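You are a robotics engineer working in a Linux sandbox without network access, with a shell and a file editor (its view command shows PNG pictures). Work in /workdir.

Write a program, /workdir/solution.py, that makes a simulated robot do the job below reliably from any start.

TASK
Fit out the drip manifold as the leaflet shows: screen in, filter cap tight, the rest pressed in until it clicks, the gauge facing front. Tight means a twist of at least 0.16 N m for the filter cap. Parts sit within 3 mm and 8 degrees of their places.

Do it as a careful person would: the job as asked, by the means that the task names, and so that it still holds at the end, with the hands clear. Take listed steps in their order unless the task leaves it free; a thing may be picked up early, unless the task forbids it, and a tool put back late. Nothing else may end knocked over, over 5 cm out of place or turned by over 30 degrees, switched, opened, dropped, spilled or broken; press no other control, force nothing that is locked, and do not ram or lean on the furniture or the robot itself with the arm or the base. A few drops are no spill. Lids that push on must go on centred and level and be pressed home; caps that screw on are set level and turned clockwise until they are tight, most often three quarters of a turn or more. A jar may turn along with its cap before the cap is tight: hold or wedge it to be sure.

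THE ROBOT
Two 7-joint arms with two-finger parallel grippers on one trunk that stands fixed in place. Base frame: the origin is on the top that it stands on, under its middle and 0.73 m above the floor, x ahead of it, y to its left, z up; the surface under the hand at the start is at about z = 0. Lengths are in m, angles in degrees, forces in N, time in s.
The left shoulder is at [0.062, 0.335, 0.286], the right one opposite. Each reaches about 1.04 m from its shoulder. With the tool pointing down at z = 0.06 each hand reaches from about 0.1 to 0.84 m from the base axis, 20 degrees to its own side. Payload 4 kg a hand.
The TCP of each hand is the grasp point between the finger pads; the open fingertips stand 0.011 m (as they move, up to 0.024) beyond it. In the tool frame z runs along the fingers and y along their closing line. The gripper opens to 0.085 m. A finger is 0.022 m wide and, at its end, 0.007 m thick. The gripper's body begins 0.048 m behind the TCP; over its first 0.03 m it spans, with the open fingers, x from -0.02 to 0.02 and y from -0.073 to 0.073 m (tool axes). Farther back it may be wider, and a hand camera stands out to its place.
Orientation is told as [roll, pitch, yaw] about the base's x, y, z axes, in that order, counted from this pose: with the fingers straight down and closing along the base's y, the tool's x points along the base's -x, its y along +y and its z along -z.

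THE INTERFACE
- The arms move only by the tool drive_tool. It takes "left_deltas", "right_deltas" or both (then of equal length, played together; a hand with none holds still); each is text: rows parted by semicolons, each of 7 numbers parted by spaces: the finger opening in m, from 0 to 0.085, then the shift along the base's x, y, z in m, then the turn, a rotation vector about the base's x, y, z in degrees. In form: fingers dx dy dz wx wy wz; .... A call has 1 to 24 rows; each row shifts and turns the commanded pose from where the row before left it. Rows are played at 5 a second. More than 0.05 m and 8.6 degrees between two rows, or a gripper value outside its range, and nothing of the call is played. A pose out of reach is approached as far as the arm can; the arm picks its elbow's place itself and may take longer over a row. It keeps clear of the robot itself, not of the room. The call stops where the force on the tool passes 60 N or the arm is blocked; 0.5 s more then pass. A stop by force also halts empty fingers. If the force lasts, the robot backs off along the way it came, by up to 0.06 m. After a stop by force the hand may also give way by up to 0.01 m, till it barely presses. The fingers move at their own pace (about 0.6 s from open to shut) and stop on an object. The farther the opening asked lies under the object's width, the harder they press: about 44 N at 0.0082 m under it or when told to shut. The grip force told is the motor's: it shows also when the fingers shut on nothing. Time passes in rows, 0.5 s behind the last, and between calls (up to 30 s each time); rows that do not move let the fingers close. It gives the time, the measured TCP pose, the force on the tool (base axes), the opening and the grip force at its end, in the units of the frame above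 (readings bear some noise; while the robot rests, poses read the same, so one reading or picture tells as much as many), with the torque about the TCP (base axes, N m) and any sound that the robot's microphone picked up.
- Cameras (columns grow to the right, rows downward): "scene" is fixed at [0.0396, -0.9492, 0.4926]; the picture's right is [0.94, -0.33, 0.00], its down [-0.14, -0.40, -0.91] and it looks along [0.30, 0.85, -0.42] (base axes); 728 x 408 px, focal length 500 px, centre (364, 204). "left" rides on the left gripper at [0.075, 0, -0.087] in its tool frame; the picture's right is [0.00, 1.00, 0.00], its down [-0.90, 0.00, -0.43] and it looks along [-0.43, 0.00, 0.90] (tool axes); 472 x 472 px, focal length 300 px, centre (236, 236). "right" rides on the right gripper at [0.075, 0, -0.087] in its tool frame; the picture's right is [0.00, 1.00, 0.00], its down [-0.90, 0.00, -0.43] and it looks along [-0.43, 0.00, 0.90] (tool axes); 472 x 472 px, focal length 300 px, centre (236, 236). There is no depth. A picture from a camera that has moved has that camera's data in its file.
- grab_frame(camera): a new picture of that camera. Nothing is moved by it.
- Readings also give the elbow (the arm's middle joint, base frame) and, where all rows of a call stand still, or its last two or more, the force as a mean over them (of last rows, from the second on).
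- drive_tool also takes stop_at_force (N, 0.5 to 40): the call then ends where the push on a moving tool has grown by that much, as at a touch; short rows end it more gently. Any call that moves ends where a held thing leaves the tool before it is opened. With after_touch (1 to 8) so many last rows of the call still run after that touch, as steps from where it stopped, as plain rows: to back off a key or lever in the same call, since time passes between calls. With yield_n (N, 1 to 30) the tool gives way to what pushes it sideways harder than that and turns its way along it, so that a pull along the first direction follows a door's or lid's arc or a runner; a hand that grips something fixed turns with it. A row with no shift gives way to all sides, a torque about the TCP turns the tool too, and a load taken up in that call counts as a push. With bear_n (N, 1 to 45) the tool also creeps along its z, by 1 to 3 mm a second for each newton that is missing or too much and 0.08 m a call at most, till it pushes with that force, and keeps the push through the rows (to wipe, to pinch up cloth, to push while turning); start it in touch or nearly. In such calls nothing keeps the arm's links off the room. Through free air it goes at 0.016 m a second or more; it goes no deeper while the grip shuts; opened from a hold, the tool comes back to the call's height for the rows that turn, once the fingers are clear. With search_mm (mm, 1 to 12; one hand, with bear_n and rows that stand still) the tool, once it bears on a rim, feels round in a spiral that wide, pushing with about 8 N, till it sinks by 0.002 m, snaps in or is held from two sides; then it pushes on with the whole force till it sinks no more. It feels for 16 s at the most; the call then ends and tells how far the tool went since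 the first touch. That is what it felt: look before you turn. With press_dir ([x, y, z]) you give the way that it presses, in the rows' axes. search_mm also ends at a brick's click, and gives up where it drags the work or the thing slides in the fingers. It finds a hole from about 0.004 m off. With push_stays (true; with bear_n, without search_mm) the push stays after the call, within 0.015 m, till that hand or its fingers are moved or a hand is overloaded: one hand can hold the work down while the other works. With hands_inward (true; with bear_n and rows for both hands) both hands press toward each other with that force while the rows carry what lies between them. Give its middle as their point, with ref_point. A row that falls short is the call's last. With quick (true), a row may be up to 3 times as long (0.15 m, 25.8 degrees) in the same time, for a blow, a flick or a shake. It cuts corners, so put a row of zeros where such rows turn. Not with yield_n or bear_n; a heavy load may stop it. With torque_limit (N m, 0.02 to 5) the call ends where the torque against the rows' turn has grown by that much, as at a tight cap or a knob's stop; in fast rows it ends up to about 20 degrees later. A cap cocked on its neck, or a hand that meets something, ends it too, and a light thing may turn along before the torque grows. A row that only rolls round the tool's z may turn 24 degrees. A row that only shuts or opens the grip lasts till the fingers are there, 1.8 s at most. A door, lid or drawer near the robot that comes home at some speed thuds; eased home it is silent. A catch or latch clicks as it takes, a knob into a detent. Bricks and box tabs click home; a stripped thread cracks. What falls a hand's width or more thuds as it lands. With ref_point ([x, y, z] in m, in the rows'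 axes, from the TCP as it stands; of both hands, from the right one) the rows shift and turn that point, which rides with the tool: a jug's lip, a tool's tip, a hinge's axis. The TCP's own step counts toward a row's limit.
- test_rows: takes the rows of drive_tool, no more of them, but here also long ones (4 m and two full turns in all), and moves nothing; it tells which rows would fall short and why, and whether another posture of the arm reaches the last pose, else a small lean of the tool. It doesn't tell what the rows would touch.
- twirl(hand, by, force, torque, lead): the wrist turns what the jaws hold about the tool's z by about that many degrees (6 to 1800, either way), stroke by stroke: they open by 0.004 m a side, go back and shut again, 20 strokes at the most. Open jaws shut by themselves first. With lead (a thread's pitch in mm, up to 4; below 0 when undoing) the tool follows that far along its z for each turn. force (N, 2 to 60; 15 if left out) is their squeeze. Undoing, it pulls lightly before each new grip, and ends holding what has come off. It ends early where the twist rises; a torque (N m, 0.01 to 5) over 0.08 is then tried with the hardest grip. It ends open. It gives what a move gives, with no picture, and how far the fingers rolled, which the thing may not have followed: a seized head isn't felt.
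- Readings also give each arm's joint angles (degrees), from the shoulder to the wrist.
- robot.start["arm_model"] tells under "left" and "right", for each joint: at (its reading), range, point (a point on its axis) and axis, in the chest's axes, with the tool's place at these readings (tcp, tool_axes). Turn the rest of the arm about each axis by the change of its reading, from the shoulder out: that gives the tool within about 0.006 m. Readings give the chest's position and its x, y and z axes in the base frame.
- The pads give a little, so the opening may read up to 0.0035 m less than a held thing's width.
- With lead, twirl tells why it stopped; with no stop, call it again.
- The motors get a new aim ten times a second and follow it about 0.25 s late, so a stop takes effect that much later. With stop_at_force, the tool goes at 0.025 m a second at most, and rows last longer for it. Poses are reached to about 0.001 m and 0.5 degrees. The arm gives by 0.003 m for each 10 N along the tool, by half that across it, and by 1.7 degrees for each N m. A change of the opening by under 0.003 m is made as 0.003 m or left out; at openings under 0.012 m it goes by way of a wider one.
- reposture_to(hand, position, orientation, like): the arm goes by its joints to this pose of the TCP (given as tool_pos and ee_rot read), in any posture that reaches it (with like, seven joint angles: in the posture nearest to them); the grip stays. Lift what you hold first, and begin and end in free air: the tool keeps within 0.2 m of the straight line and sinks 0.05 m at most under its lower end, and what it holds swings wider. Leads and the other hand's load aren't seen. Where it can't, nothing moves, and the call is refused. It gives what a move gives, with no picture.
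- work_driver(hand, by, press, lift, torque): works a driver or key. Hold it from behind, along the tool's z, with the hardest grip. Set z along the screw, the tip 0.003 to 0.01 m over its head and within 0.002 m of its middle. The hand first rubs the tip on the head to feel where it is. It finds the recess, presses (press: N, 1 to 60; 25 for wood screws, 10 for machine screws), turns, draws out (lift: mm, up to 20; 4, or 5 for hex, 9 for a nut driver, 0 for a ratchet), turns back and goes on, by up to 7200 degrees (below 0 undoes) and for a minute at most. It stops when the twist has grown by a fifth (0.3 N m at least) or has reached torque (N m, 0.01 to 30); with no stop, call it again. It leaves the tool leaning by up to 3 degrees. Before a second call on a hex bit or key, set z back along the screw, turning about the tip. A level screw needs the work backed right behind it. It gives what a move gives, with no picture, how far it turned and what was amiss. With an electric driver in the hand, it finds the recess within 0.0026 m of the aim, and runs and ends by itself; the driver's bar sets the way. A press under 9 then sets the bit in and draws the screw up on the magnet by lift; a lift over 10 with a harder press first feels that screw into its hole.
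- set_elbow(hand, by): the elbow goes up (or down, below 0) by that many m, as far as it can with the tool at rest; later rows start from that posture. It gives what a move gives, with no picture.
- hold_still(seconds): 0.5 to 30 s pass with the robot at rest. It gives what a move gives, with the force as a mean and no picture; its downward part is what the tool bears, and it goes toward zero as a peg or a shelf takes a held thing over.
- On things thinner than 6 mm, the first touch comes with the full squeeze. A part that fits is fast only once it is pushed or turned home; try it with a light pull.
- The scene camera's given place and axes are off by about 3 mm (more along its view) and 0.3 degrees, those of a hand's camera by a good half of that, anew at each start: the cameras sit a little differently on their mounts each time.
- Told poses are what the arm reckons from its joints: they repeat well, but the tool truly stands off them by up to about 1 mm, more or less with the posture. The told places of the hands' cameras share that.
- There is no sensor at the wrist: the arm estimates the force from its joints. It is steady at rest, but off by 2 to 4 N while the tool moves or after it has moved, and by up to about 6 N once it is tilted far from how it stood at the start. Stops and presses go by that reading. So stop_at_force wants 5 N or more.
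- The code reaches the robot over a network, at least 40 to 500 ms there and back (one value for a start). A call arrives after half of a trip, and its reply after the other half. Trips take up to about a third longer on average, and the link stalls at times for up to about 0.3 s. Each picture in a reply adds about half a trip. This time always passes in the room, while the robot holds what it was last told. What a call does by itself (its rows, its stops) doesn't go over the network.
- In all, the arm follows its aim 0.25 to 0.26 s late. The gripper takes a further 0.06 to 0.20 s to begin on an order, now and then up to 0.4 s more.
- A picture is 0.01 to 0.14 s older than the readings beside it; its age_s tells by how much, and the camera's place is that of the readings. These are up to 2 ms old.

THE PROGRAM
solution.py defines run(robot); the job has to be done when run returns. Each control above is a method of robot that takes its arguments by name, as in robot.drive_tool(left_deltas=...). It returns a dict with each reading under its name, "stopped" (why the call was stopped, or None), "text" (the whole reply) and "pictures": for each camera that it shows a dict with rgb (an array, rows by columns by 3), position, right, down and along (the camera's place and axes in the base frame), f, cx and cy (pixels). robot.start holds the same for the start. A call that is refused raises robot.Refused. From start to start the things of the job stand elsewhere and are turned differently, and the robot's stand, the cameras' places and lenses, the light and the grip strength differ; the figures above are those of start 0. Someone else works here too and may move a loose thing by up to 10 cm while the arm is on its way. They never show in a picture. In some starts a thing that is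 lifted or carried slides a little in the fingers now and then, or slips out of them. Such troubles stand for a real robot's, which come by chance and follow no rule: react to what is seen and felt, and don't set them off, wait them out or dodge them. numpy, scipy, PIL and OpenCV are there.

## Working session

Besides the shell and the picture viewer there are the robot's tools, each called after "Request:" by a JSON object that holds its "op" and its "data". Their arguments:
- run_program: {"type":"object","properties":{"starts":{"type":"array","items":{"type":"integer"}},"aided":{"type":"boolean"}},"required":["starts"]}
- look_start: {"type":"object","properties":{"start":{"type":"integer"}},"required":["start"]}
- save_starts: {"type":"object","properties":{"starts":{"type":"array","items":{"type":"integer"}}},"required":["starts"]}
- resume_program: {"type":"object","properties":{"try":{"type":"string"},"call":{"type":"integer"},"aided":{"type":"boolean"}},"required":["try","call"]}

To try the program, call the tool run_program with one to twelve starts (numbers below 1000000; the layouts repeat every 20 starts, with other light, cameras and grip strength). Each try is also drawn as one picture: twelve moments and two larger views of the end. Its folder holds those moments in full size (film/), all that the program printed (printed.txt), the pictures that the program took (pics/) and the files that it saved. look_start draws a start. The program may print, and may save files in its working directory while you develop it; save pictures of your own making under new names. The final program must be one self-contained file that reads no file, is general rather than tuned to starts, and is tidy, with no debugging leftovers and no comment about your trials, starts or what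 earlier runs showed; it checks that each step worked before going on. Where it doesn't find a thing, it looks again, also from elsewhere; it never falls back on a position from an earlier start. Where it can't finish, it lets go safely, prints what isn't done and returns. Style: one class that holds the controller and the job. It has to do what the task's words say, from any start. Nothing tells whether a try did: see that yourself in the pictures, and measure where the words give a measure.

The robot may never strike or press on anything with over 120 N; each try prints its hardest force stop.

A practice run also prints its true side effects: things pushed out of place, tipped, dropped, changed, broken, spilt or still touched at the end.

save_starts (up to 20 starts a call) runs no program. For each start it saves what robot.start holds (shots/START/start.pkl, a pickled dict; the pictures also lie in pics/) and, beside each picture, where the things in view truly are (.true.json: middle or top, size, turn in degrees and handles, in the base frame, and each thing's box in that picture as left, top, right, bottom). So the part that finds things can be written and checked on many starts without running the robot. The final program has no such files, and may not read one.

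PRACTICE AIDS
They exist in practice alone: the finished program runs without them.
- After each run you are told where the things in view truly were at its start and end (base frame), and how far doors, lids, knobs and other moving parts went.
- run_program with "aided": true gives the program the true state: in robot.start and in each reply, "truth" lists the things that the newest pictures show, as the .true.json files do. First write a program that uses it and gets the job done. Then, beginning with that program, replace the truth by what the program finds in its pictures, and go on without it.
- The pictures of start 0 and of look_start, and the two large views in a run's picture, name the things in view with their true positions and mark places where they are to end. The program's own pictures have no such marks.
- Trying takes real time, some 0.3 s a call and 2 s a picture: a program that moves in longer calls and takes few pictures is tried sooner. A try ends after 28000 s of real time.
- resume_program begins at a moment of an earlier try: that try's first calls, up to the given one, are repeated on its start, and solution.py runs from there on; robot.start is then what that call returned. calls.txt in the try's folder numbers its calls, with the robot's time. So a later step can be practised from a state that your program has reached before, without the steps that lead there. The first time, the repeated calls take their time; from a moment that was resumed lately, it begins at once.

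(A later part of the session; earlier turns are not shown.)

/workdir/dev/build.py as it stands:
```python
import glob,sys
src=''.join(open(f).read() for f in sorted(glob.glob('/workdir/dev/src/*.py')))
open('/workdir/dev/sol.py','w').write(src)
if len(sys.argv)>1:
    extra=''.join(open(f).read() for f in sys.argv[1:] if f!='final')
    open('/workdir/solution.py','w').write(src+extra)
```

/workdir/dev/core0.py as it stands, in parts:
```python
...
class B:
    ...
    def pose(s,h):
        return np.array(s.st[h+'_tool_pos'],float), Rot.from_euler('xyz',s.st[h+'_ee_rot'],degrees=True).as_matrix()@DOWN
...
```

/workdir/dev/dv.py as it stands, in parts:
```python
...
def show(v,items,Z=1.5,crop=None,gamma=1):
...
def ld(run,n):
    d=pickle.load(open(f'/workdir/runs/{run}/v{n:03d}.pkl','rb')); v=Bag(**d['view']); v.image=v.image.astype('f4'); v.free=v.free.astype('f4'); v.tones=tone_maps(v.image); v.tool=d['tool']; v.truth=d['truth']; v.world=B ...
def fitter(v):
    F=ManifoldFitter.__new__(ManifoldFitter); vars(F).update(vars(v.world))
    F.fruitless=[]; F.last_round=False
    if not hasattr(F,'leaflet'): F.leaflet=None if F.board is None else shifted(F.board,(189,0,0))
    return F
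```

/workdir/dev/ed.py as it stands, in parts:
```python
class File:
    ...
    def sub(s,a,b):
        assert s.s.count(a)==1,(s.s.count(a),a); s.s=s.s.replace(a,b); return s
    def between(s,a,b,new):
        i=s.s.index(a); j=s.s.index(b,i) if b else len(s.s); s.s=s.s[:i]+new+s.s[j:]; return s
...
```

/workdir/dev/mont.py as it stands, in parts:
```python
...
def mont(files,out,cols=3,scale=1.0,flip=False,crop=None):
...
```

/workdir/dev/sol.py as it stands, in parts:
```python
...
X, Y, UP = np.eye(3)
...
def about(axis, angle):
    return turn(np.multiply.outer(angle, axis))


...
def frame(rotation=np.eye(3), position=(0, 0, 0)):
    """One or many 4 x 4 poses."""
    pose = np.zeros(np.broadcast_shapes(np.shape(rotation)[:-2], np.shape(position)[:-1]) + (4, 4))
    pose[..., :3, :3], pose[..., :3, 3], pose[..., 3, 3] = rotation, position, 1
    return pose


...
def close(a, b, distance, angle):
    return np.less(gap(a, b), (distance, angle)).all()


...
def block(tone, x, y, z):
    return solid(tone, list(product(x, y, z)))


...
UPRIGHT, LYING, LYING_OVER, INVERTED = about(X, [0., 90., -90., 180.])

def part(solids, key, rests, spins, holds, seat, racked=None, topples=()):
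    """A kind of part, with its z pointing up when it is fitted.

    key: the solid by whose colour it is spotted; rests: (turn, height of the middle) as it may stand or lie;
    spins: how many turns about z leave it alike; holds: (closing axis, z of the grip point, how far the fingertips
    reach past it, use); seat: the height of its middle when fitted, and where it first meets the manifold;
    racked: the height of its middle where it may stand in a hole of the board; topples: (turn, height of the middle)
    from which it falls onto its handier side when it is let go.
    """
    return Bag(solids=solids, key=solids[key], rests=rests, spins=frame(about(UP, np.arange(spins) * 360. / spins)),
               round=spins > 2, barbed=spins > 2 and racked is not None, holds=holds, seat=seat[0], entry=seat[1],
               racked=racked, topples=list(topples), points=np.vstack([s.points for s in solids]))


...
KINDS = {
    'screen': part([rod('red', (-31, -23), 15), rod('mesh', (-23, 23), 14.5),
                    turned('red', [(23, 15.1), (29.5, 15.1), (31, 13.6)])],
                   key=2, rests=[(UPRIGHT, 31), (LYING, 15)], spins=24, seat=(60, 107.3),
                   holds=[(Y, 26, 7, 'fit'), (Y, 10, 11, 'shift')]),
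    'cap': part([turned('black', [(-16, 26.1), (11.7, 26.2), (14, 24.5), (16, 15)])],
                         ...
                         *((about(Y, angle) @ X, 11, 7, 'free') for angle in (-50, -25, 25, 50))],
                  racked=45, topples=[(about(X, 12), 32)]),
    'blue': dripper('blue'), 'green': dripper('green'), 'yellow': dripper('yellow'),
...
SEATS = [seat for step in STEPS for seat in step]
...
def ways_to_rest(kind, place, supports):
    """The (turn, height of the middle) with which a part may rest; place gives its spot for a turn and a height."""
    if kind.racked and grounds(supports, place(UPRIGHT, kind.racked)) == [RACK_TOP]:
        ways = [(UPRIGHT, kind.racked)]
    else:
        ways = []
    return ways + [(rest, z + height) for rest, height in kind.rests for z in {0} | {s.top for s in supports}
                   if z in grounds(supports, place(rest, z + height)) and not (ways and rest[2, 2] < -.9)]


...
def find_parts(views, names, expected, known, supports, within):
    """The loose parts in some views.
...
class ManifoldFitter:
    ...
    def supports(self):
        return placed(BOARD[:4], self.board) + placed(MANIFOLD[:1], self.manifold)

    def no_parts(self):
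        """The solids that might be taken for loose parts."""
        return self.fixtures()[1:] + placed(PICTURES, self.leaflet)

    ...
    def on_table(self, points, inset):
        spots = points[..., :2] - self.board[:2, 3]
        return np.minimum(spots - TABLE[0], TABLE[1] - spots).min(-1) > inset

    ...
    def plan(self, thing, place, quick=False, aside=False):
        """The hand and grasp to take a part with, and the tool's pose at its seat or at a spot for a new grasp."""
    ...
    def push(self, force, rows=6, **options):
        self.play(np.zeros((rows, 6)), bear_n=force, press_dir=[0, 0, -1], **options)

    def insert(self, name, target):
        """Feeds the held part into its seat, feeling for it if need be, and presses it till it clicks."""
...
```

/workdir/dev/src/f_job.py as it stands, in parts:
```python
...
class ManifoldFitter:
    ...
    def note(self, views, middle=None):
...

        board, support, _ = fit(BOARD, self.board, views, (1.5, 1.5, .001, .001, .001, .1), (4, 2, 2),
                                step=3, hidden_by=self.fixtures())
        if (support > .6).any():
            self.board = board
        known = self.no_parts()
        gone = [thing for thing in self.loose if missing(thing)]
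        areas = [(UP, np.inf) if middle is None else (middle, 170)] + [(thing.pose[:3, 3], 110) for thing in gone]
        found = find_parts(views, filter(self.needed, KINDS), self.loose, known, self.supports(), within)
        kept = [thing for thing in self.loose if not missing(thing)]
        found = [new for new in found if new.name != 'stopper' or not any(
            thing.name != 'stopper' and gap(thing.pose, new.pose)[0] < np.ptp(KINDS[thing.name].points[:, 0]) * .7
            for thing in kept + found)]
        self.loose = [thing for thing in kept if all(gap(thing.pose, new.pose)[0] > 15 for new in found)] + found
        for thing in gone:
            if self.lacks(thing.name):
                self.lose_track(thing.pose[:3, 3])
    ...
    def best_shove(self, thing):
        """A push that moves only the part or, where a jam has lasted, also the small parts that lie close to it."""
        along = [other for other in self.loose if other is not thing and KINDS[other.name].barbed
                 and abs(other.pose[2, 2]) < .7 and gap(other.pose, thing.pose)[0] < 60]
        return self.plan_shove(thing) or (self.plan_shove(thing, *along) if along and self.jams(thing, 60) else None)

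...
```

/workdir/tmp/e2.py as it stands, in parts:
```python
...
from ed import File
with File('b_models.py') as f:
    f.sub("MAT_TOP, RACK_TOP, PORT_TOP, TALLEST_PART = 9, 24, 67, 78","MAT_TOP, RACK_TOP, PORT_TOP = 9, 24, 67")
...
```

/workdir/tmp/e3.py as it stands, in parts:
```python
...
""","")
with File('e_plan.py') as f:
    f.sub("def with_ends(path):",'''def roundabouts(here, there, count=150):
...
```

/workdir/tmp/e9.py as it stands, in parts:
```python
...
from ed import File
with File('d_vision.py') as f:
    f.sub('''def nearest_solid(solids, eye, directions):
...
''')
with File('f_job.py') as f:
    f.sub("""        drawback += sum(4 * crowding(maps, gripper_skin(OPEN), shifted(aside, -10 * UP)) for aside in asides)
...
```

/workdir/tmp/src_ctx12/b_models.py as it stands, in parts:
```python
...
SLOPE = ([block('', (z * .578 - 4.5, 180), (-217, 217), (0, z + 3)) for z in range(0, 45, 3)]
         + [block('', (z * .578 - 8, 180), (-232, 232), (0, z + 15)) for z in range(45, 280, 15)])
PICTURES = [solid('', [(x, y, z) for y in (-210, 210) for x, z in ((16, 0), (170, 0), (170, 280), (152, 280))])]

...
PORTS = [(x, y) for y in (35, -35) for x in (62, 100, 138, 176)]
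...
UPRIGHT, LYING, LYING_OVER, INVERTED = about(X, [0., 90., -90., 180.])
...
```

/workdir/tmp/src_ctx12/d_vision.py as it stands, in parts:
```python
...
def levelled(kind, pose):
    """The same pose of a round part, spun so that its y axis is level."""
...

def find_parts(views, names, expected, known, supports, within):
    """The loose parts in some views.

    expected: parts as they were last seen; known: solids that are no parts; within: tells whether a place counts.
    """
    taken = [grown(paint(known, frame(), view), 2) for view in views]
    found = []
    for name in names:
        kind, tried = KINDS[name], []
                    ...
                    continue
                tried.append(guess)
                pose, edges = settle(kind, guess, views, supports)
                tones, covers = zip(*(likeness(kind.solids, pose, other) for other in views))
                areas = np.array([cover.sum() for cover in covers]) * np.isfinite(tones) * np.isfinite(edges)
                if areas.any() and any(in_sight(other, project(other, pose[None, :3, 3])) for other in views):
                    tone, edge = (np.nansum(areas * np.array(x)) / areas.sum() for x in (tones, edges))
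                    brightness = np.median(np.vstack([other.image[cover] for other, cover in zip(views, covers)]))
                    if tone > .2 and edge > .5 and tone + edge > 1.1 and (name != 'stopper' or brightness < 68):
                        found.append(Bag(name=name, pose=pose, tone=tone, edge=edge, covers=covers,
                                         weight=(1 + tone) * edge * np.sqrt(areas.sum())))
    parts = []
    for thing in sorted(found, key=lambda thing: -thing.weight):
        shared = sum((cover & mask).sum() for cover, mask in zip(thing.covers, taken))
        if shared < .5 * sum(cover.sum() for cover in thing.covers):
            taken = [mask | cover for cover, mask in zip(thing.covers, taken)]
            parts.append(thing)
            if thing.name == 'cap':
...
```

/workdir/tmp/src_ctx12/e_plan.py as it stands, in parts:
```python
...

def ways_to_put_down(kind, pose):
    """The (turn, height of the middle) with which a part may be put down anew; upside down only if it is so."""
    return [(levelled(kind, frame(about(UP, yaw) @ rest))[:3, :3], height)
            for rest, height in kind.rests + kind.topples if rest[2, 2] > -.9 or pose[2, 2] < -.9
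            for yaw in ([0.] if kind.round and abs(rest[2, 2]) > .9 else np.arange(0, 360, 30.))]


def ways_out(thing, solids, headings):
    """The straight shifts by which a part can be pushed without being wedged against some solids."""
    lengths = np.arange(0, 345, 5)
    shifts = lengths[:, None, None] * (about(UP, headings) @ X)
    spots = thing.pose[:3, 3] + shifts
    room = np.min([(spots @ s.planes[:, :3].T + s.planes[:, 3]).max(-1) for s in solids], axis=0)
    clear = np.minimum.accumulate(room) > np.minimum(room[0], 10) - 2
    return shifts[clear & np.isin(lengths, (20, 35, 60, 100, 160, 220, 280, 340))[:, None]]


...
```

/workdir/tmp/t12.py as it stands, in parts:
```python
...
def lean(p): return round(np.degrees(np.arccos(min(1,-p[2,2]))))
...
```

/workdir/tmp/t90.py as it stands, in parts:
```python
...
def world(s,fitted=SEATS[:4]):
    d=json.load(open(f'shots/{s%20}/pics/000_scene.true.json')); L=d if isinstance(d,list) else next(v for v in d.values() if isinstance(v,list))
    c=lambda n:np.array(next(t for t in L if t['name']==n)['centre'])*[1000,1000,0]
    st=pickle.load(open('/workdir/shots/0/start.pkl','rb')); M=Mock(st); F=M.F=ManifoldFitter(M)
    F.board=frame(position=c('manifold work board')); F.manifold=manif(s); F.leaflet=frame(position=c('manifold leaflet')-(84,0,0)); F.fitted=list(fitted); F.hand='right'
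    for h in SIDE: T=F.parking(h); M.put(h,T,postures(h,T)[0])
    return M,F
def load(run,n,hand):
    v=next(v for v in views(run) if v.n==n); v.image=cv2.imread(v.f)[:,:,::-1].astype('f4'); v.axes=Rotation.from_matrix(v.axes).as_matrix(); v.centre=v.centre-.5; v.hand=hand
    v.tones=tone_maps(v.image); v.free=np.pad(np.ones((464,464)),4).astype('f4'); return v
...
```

View /workdir/tmp/a.png

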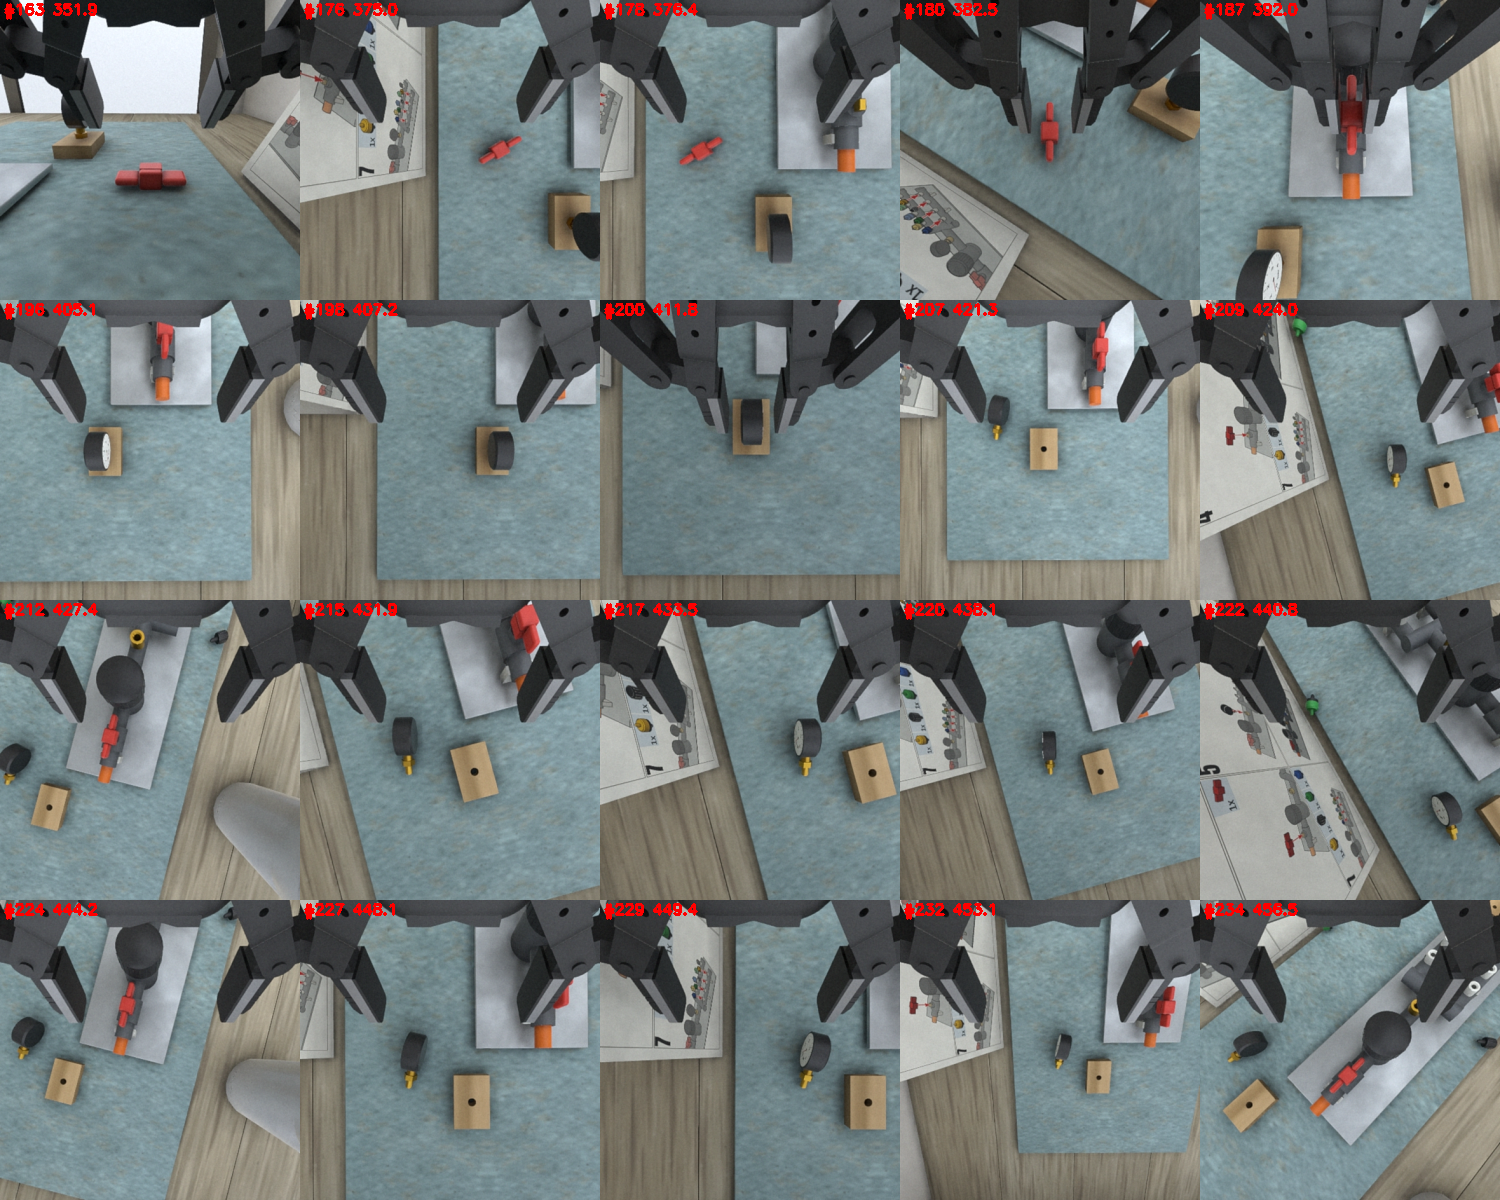

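```bash
cd /workdir; cp dev/sol.py tmp/sol_v2.py; cd dev; python3 - <<'E'
from ed import File
with File('b_models.py') as f:
    f.sub("def part(solids, key, rests, spins, holds, seat, racked=None, topples=()):","def part(solids, key, rests, spins, holds, seat, racked=None, topples=(), lands=()):")
    f.sub("""    from which it falls onto its handier side when it is let go.
""","""    from which it falls onto its handier side when it is let go; lands: further rests that it only comes to by chance.
""")
    f.sub("racked=racked, topples=list(topples), points=np.vstack([s.points for s in solids]))","racked=racked, topples=list(topples), lands=list(lands), points=np.vstack([s.points for s in solids]))")
    f.sub("racked=45, topples=[(about(X, 12), 32)]),","racked=45, topples=[(about(X, 12), 32)], lands=[(about(Y, lean), 16.2) for lean in (-64.5, 64.5)]),")
with File('d_vision.py') as f:
    f.sub("""        ways = [(UPRIGHT, kind.racked)]
    else:
        ways = []
    return ways + [(rest, z + height) for rest, height in kind.rests for z""","""        ways, rests = [(UPRIGHT, kind.racked)], kind.rests
    else:
        ways, rests = [], kind.rests + kind.lands
    return ways + [(rest, z + height) for rest, height in rests for z""")
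with File('f_job.py') as f:
    f.sub("bear_n=force, press_dir","bear_n=min(force, 45), press_dir")
E
cd ..; python3 dev/build.py; cat > tmp/t94.py <<'E'
import sys; sys.path.insert(0,'tmp')
from t90 import *
M,F=world(310,SEATS[:3]); F.hand='left'
for ns in ((207,),(209,),(212,),(215,217),(220,),(227,229),(234,),(196,198)):
    V=[load('032_start310',n,'left') for n in ns]
    P=find_parts(V,['gauge','stopper'],[],F.no_parts(),F.supports(),lambda p:np.linalg.norm(p-(380,350,18))<120)
    print(ns,[(p.name,p.pose[:3,3].round(1),p.pose[:3,2].round(2),p.pose[:3,1].round(2),round(float(p.tone),2),round(float(p.edge),2)) for p in P])
    if ns==(215,217): th=P[0]; mont([show(v,[(KINDS['gauge'].solids,th.pose)],3,300) for v in V],'tmp/a.png',2)
F.loose=[th]
for yaw in range(0,360,60):
    t=Bag(name='gauge',pose=frame(about(UP,yaw)@th.pose[:3,:3],th.pose[:3,3])); F.loose=[t]; p=F.plan(t,(-12,0)); lean=lambda p: round(np.degrees(np.arccos(min(1,-p[2,2]))))
    print(yaw,p.hand,round(p.cost,1),p.width,p.seats,lean(p.pick),lean(p.target))
E
cat > tmp/t95.py <<'E'
# regression: gauge detection v2 vs v3 on stored views
import sys; sys.path.insert(0,'dev'); sys.path.insert(0,'tmp')
from dv import *
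import sol_v2 as old
n=diff=0; t0=time.time()
for run in sorted(glob.glob('runs/030_start*')):
    run=run[5:]; ns=sorted(int(f[-7:-4]) for f in glob.glob(f'runs/{run}/v*.pkl'))
    for k in ns[5:30:2]:
        v=ld(run,k); F=fitter(v)
        if F.manifold is None or F.held or time.time()-t0>150: continue
        a=(([v],['gauge'],[],F.no_parts(),F.supports(),lambda p:F.on_table(p,0)))
        A,B=old.find_parts(*a),find_parts(*a); n+=1
        if len(A)!=len(B) or any(not close(x.pose,y.pose,2,8) for x,y in zip(A,B)):
            diff+=1; f=lambda L:[(p.pose[:3,3].round().tolist(),round(float(p.pose[2,2]),2),round(float(p.tone),2),round(float(p.edge),2)) for p in L]
            print(run,k,f(A),f(B),[(t['name'][:8],t['centre']) for t in v.truth or [] if t['name'] in('pressure gauge','filter cap')])
print(n,diff)
E
(OMP_NUM_THREADS=1 timeout 200 python3 tmp/t95.py > tmp/o_95.txt 2>&1 &  OMP_NUM_THREADS=1 timeout 200 python3 tmp/t94.py; wait); cat tmp/o_95.txt | cut -c1-260
```

```text
(207,) [('stopper', array([452.2, 319. ,  17.1]), array([-0.6,  0.8, -0. ]), array([-0.8, -0.6,  0. ]), 0.67, 0.51), ('stopper', array([440.8, 338. ,  17.2]), array([ 0.37, -0.93, -0.  ]), array([ 0.93,  0.37, -0.  ]), 0.61, 0.53)]
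(209,) [('gauge', array([408.6, 343.3,  27.1]), array([-0.23, -0.94,  0.27]), array([-0.97,  0.23, -0.01]), 0.55, 0.77)]
(212,) [('gauge', array([408.9, 344.3,  26.5]), array([-0.23, -0.94,  0.26]), array([-0.97,  0.24,  0.01]), 0.58, 0.88)]
(215, 217) [('gauge', array([408.3, 343.2,  25.2]), array([-0.21, -0.88,  0.43]), array([-0.97,  0.23, -0.  ]), 0.43, 0.75)]
(220,) [('gauge', array([407.7, 342.6,  25.2]), array([-0.21, -0.88,  0.43]), array([-0.97,  0.24, -0.  ]), 0.67, 0.76)]
(227, 229) [('gauge', array([408.4, 343.5,  27.1]), array([-0.23, -0.94,  0.26]), array([-0.97,  0.24, -0.  ]), 0.47, 0.83)]
(234,) [('gauge', array([408.4, 343.2,  26.3]), array([-0.23, -0.94,  0.26]), array([-0.97,  0.23,  0.  ]), 0.42, 0.9), ('gauge', array([449.3, 253.3,  26.7]), array([-0.73,  0.55,  0.41]), array([-0.51, -0.84,  0.2 ]), 0.79, 0.53)]
(196, 198) [('gauge', array([343.6, 389.7,  45. ]), array([0., 0., 1.]), array([ 1.,  0., -0.]), 0.58, 0.9)]
0 left 0.9 18 True 13 52
60 left 11.6 18 False 20 46
120 left 12.6 18 False 13 53
180 left 1.2 18 True 13 52
240 left 1.0 18 True 13 52
300 right 2.4 18 True 20 45
030_start128 12 [] [([294.0, 358.0, 27.0], 0.51, 0.76, 0.65)] [('filter c', [0.297, 0.341, 0.025]), ('pressure', [0.395, 0.24, 0.045])]
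030_start132 12 [] [([304.0, 427.0, 25.0], 0.43, 0.74, 0.67)] [('filter c', [0.285, 0.43, 0.025]), ('pressure', [0.449, 0.287, 0.018])]
140 2
```

View /workdir/tmp/a.png

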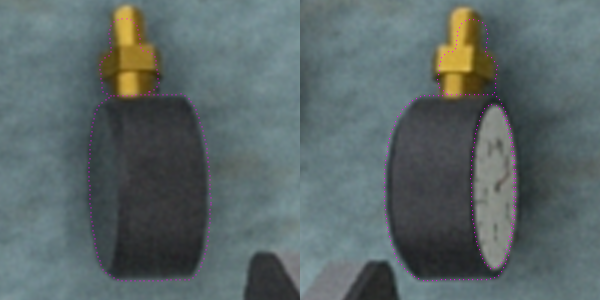

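```bash
cd /workdir/dev; python3 - <<'E'
from ed import File
with File('b_models.py') as f:
    f.sub("lands=[(about(Y, lean), 16.2) for lean in (-64.5, 64.5)]","lands=[(about(Y, lean), 18) for lean in (-74, 74)]")
with File('d_vision.py') as f:
    f.sub("""                    if tone > .2 and edge > .5 and tone + edge > 1.1 and (name != 'stopper' or brightness < 68):
""","""                    if tone > .2 and edge > .5 and tone + edge > 1.1 and not doubtful(name, pose, brightness, names):
""")
    f.sub("def find_parts(views,",'''def doubtful(name, pose, brightness, names):
    """Whether a find may be something else: grey pipe for a stopper, or the loose cap for a gauge on its rim."""
    on_rim = abs(pose[2, 1]) < .5 and pose[2, 2] < .6
    return name == 'stopper' and brightness >= 68 or name == 'gauge' and on_rim and 'cap' in names


def find_parts(views,''')
with File('f_job.py') as f:
    f.sub("find_parts(views, filter(self.needed, KINDS),","find_parts(views, [*filter(self.needed, KINDS)],")
E
cd ..; python3 dev/build.py; sed -i "s/a=((\[v\],\['gauge'\]/a=(([v],[x for x in ('cap','gauge','stopper') if F.needed(x)]/; s/>150/>60/" tmp/t95.py
cat > tmp/t96.py <<'E'
import sys; sys.path.insert(0,'tmp')
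from t90 import *
M,F=world(310,SEATS[:3]); F.hand='left'; print(F.leaflet[:3,3])
for ns,run in (((1,),0),):
  for p in ((525,-96),(628,-90)):
    for yaw in (0,45,90,135):
        th=Bag(name='blue',pose=levelled(KINDS['blue'],frame(about(UP,yaw)@LYING,(*p,9.5)))); F.loose=[th]; t=time.time(); c=F.plan(th,PORTS[1],quick=True).cost; s=F.best_shove(th) if c>=10 else None
        print(p,yaw,round(c,1),s and s.shift,round(time.time()-t))
E
(OMP_NUM_THREADS=1 timeout 100 python3 tmp/t95.py > tmp/o_95.txt 2>&1 &  OMP_NUM_THREADS=1 timeout 60 python3 tmp/t94.py | cut -c1-150;  OMP_NUM_THREADS=1 timeout 60 python3 tmp/t96.py; wait); cat tmp/o_95.txt | cut -c1-260
```

```text
(207,) [('stopper', array([452.2, 319. ,  17.1]), array([-0.6,  0.8, -0. ]), array([-0.8, -0.6,  0. ]), 0.67, 0.51), ('stopper', array([440.8, 338. , 
(209,) [('gauge', array([408.9, 343.2,  27. ]), array([-0.22, -0.93,  0.28]), array([-0.97,  0.23, -0.  ]), 0.57, 0.73)]
(212,) [('gauge', array([407.4, 343.8,  27. ]), array([-0.24, -0.93,  0.28]), array([-0.97,  0.25, -0.  ]), 0.58, 0.87)]
(215, 217) [('gauge', array([408.5, 343.7,  27. ]), array([-0.23, -0.93,  0.27]), array([-0.97,  0.24, -0.  ]), 0.43, 0.8)]
(220,) [('gauge', array([408. , 343.1,  27. ]), array([-0.24, -0.93,  0.28]), array([-0.97,  0.25, -0.  ]), 0.66, 0.8)]
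(227, 229) [('gauge', array([408.4, 343.5,  27. ]), array([-0.23, -0.93,  0.27]), array([-0.97,  0.24, -0.  ]), 0.48, 0.8)]
(234,) [('gauge', array([406.9, 342.7,  27. ]), array([-0.23, -0.93,  0.27]), array([-0.97,  0.24, -0.  ]), 0.44, 0.89)]
(196, 198) [('gauge', array([343.6, 389.7,  45. ]), array([0., 0., 1.]), array([ 1.,  0., -0.]), 0.58, 0.9)]
0 left 1.3 18 True 22 52
60 left 11.9 18 False 22 53
120 left inf 18 True 90 90
180 left 1.7 18 True 22 52
240 left 2.4 18 True 22 52
300 left inf 18 True 90 90
[514. 130.   0.]
(525, -96) 0 inf None 4
(525, -96) 45 inf None 2
(525, -96) 90 inf None 2
(525, -96) 135 inf None 2
(628, -90) 0 inf None 8
(628, -90) 45 inf None 7
(628, -90) 90 inf None 7
(628, -90) 135 inf None 8
51 0
```

```bash
cd /workdir/dev; python3 - <<'E'
from ed import File
with File('b_models.py') as f:
    f.sub("""         + [block('', (z * .578 - 8, 180), (-232, 232), (0, z + 15)) for z in range(45, 280, 15)])
""","""         + [block('', (z * .578 - 8, 180), (-217, 217), (0, z + 15)) for z in range(45, 280, 15)]
         + [block('', (z * .578 - 8, 180), (-232, 232), (90, z + 15)) for z in range(90, 280, 15)])
""")
with File('e_plan.py') as f:
    f.between("def ways_to_put_down","def ways_out",'''def ways_to_put_down(kind, pose):
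    """The (turn, height of the middle) with which a part may be put down anew; in an odd way only if it rests so."""
    as_it_is = [(rest, height) for rest, height in kind.lands if rest[2] @ pose[2, :3] > .9]
    return [(levelled(kind, frame(about(UP, yaw) @ rest))[:3, :3], height)
            for rest, height in kind.rests + kind.topples + as_it_is if rest[2, 2] > -.9 or pose[2, 2] < -.9
            for yaw in ([0.] if kind.round and abs(rest[2, 2]) > .9 else np.arange(0, 360, 30.))]


''')
E
cd ..; python3 dev/build.py; (OMP_NUM_THREADS=1 timeout 60 python3 tmp/t94.py | tail -6 > tmp/o_94.txt &  OMP_NUM_THREADS=1 timeout 100 python3 tmp/t96.py; wait); cat tmp/o_94.txt
```

```text
[514. 130.   0.]
(525, -96) 0 inf [-20.   0.   0.] 7
(525, -96) 45 inf [-20.   0.   0.] 4
(525, -96) 90 inf [-20.   0.   0.] 4
(525, -96) 135 inf [-20.   0.   0.] 4
(628, -90) 0 inf None 4
(628, -90) 45 inf None 4
(628, -90) 90 inf None 3
(628, -90) 135 inf None 3
0 left 1.3 18 True 22 52
60 left 2.3 18 False 1 1
120 left 2.3 18 False 1 1
180 left 1.7 18 True 22 52
240 left 2.4 18 True 22 52
300 left 2.3 18 False 16 16
```

```bash
cd /workdir; python3 dev/build.py final; diff tmp/solution_v2.py solution.py; awk 'length>120' solution.py; OMP_NUM_THREADS=1 timeout 100 python3 tmp/t93.py | head -8 | cut -c1-140; cp solution.py tmp/solution_v3.py; cp -r dev/src tmp/src_ctx12b
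```

```text
138c138,139
<          + [block('', (z * .578 - 8, 180), (-232, 232), (0, z + 15)) for z in range(45, 280, 15)])
---
>          + [block('', (z * .578 - 8, 180), (-217, 217), (0, z + 15)) for z in range(45, 280, 15)]
>          + [block('', (z * .578 - 8, 180), (-232, 232), (90, z + 15)) for z in range(90, 280, 15)])
167c168
< def part(solids, key, rests, spins, holds, seat, racked=None, topples=()):
---
> def part(solids, key, rests, spins, holds, seat, racked=None, topples=(), lands=()):
174c175
<     from which it falls onto its handier side when it is let go.
---
>     from which it falls onto its handier side when it is let go; lands: further rests that it only comes to by chance.
178c179
<                racked=racked, topples=list(topples), points=np.vstack([s.points for s in solids]))
---
>                racked=racked, topples=list(topples), lands=list(lands), points=np.vstack([s.points for s in solids]))
216c217
<                   racked=45, topples=[(about(X, 12), 32)]),
---
>                   racked=45, topples=[(about(X, 12), 32)], lands=[(about(Y, lean), 18) for lean in (-74, 74)]),
582c583
<         ways = [(UPRIGHT, kind.racked)]
---
>         ways, rests = [(UPRIGHT, kind.racked)], kind.rests
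584,585c585,586
<         ways = []
<     return ways + [(rest, z + height) for rest, height in kind.rests for z in {0} | {s.top for s in supports}
---
>         ways, rests = [], kind.rests + kind.lands
>     return ways + [(rest, z + height) for rest, height in rests for z in {0} | {s.top for s in supports}
679a681,686
> def doubtful(name, pose, brightness, names):
>     """Whether a find may be something else: grey pipe for a stopper, or the loose cap for a gauge on its rim."""
>     on_rim = abs(pose[2, 1]) < .5 and pose[2, 2] < .6
>     return name == 'stopper' and brightness >= 68 or name == 'gauge' and on_rim and 'cap' in names
> 
> 
704c711
<                     if tone > .2 and edge > .5 and tone + edge > 1.1 and (name != 'stopper' or brightness < 68):
---
>                     if tone > .2 and edge > .5 and tone + edge > 1.1 and not doubtful(name, pose, brightness, names):
805c812,813
<     """The (turn, height of the middle) with which a part may be put down anew; upside down only if it is so."""
---
>     """The (turn, height of the middle) with which a part may be put down anew; in an odd way only if it rests so."""
>     as_it_is = [(rest, height) for rest, height in kind.lands if rest[2] @ pose[2, :3] > .9]
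807c815
<             for rest, height in kind.rests + kind.topples if rest[2, 2] > -.9 or pose[2, 2] < -.9
---
>             for rest, height in kind.rests + kind.topples + as_it_is if rest[2, 2] > -.9 or pose[2, 2] < -.9
1238c1246
<         found = find_parts(views, filter(self.needed, KINDS), self.loose, known, self.supports(), within)
---
>         found = find_parts(views, [*filter(self.needed, KINDS)], self.loose, known, self.supports(), within)
1585c1593
<         self.play(np.zeros((rows, 6)), bear_n=force, press_dir=[0, 0, -1], **options)
---
>         self.play(np.zeros((rows, 6)), bear_n=min(force, 45), press_dir=[0, 0, -1], **options)
0 [ 251.79 -226.48   18.5 ] ('left', array([18.48, -7.65,  0.  ]), array([-33.53,  13.89,   7.15]), array([ 0.,  0., -1.]))
0 [ 250.29 -192.88   18.5 ] ('right', array([14.14, 14.14,  0.  ]), array([-26.71, -15.4 ,  12.14]), array([-0.3 , -0.3 , -0.91]))
1 [ 251.79 -226.48   18.5 ] ('left', array([18.48, -7.65,  0.  ]), array([-33.53,  13.89,   7.15]), array([ 0.,  0., -1.]))
1 [ 250.29 -192.88   18.5 ] ('right', array([14.14, 14.14,  0.  ]), array([-26.71, -15.4 ,  12.14]), array([-0.3 , -0.3 , -0.91]))
True [ 270.3 -234.1   18.5] rRrllllll
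0 [('l', 306, 12), ('r', 296, 12)] 12
1 [('l', 306, 12), ('r', 296, 12)] 12
2 [('l', 306, 12), ('r', 306, 11)] 12
```

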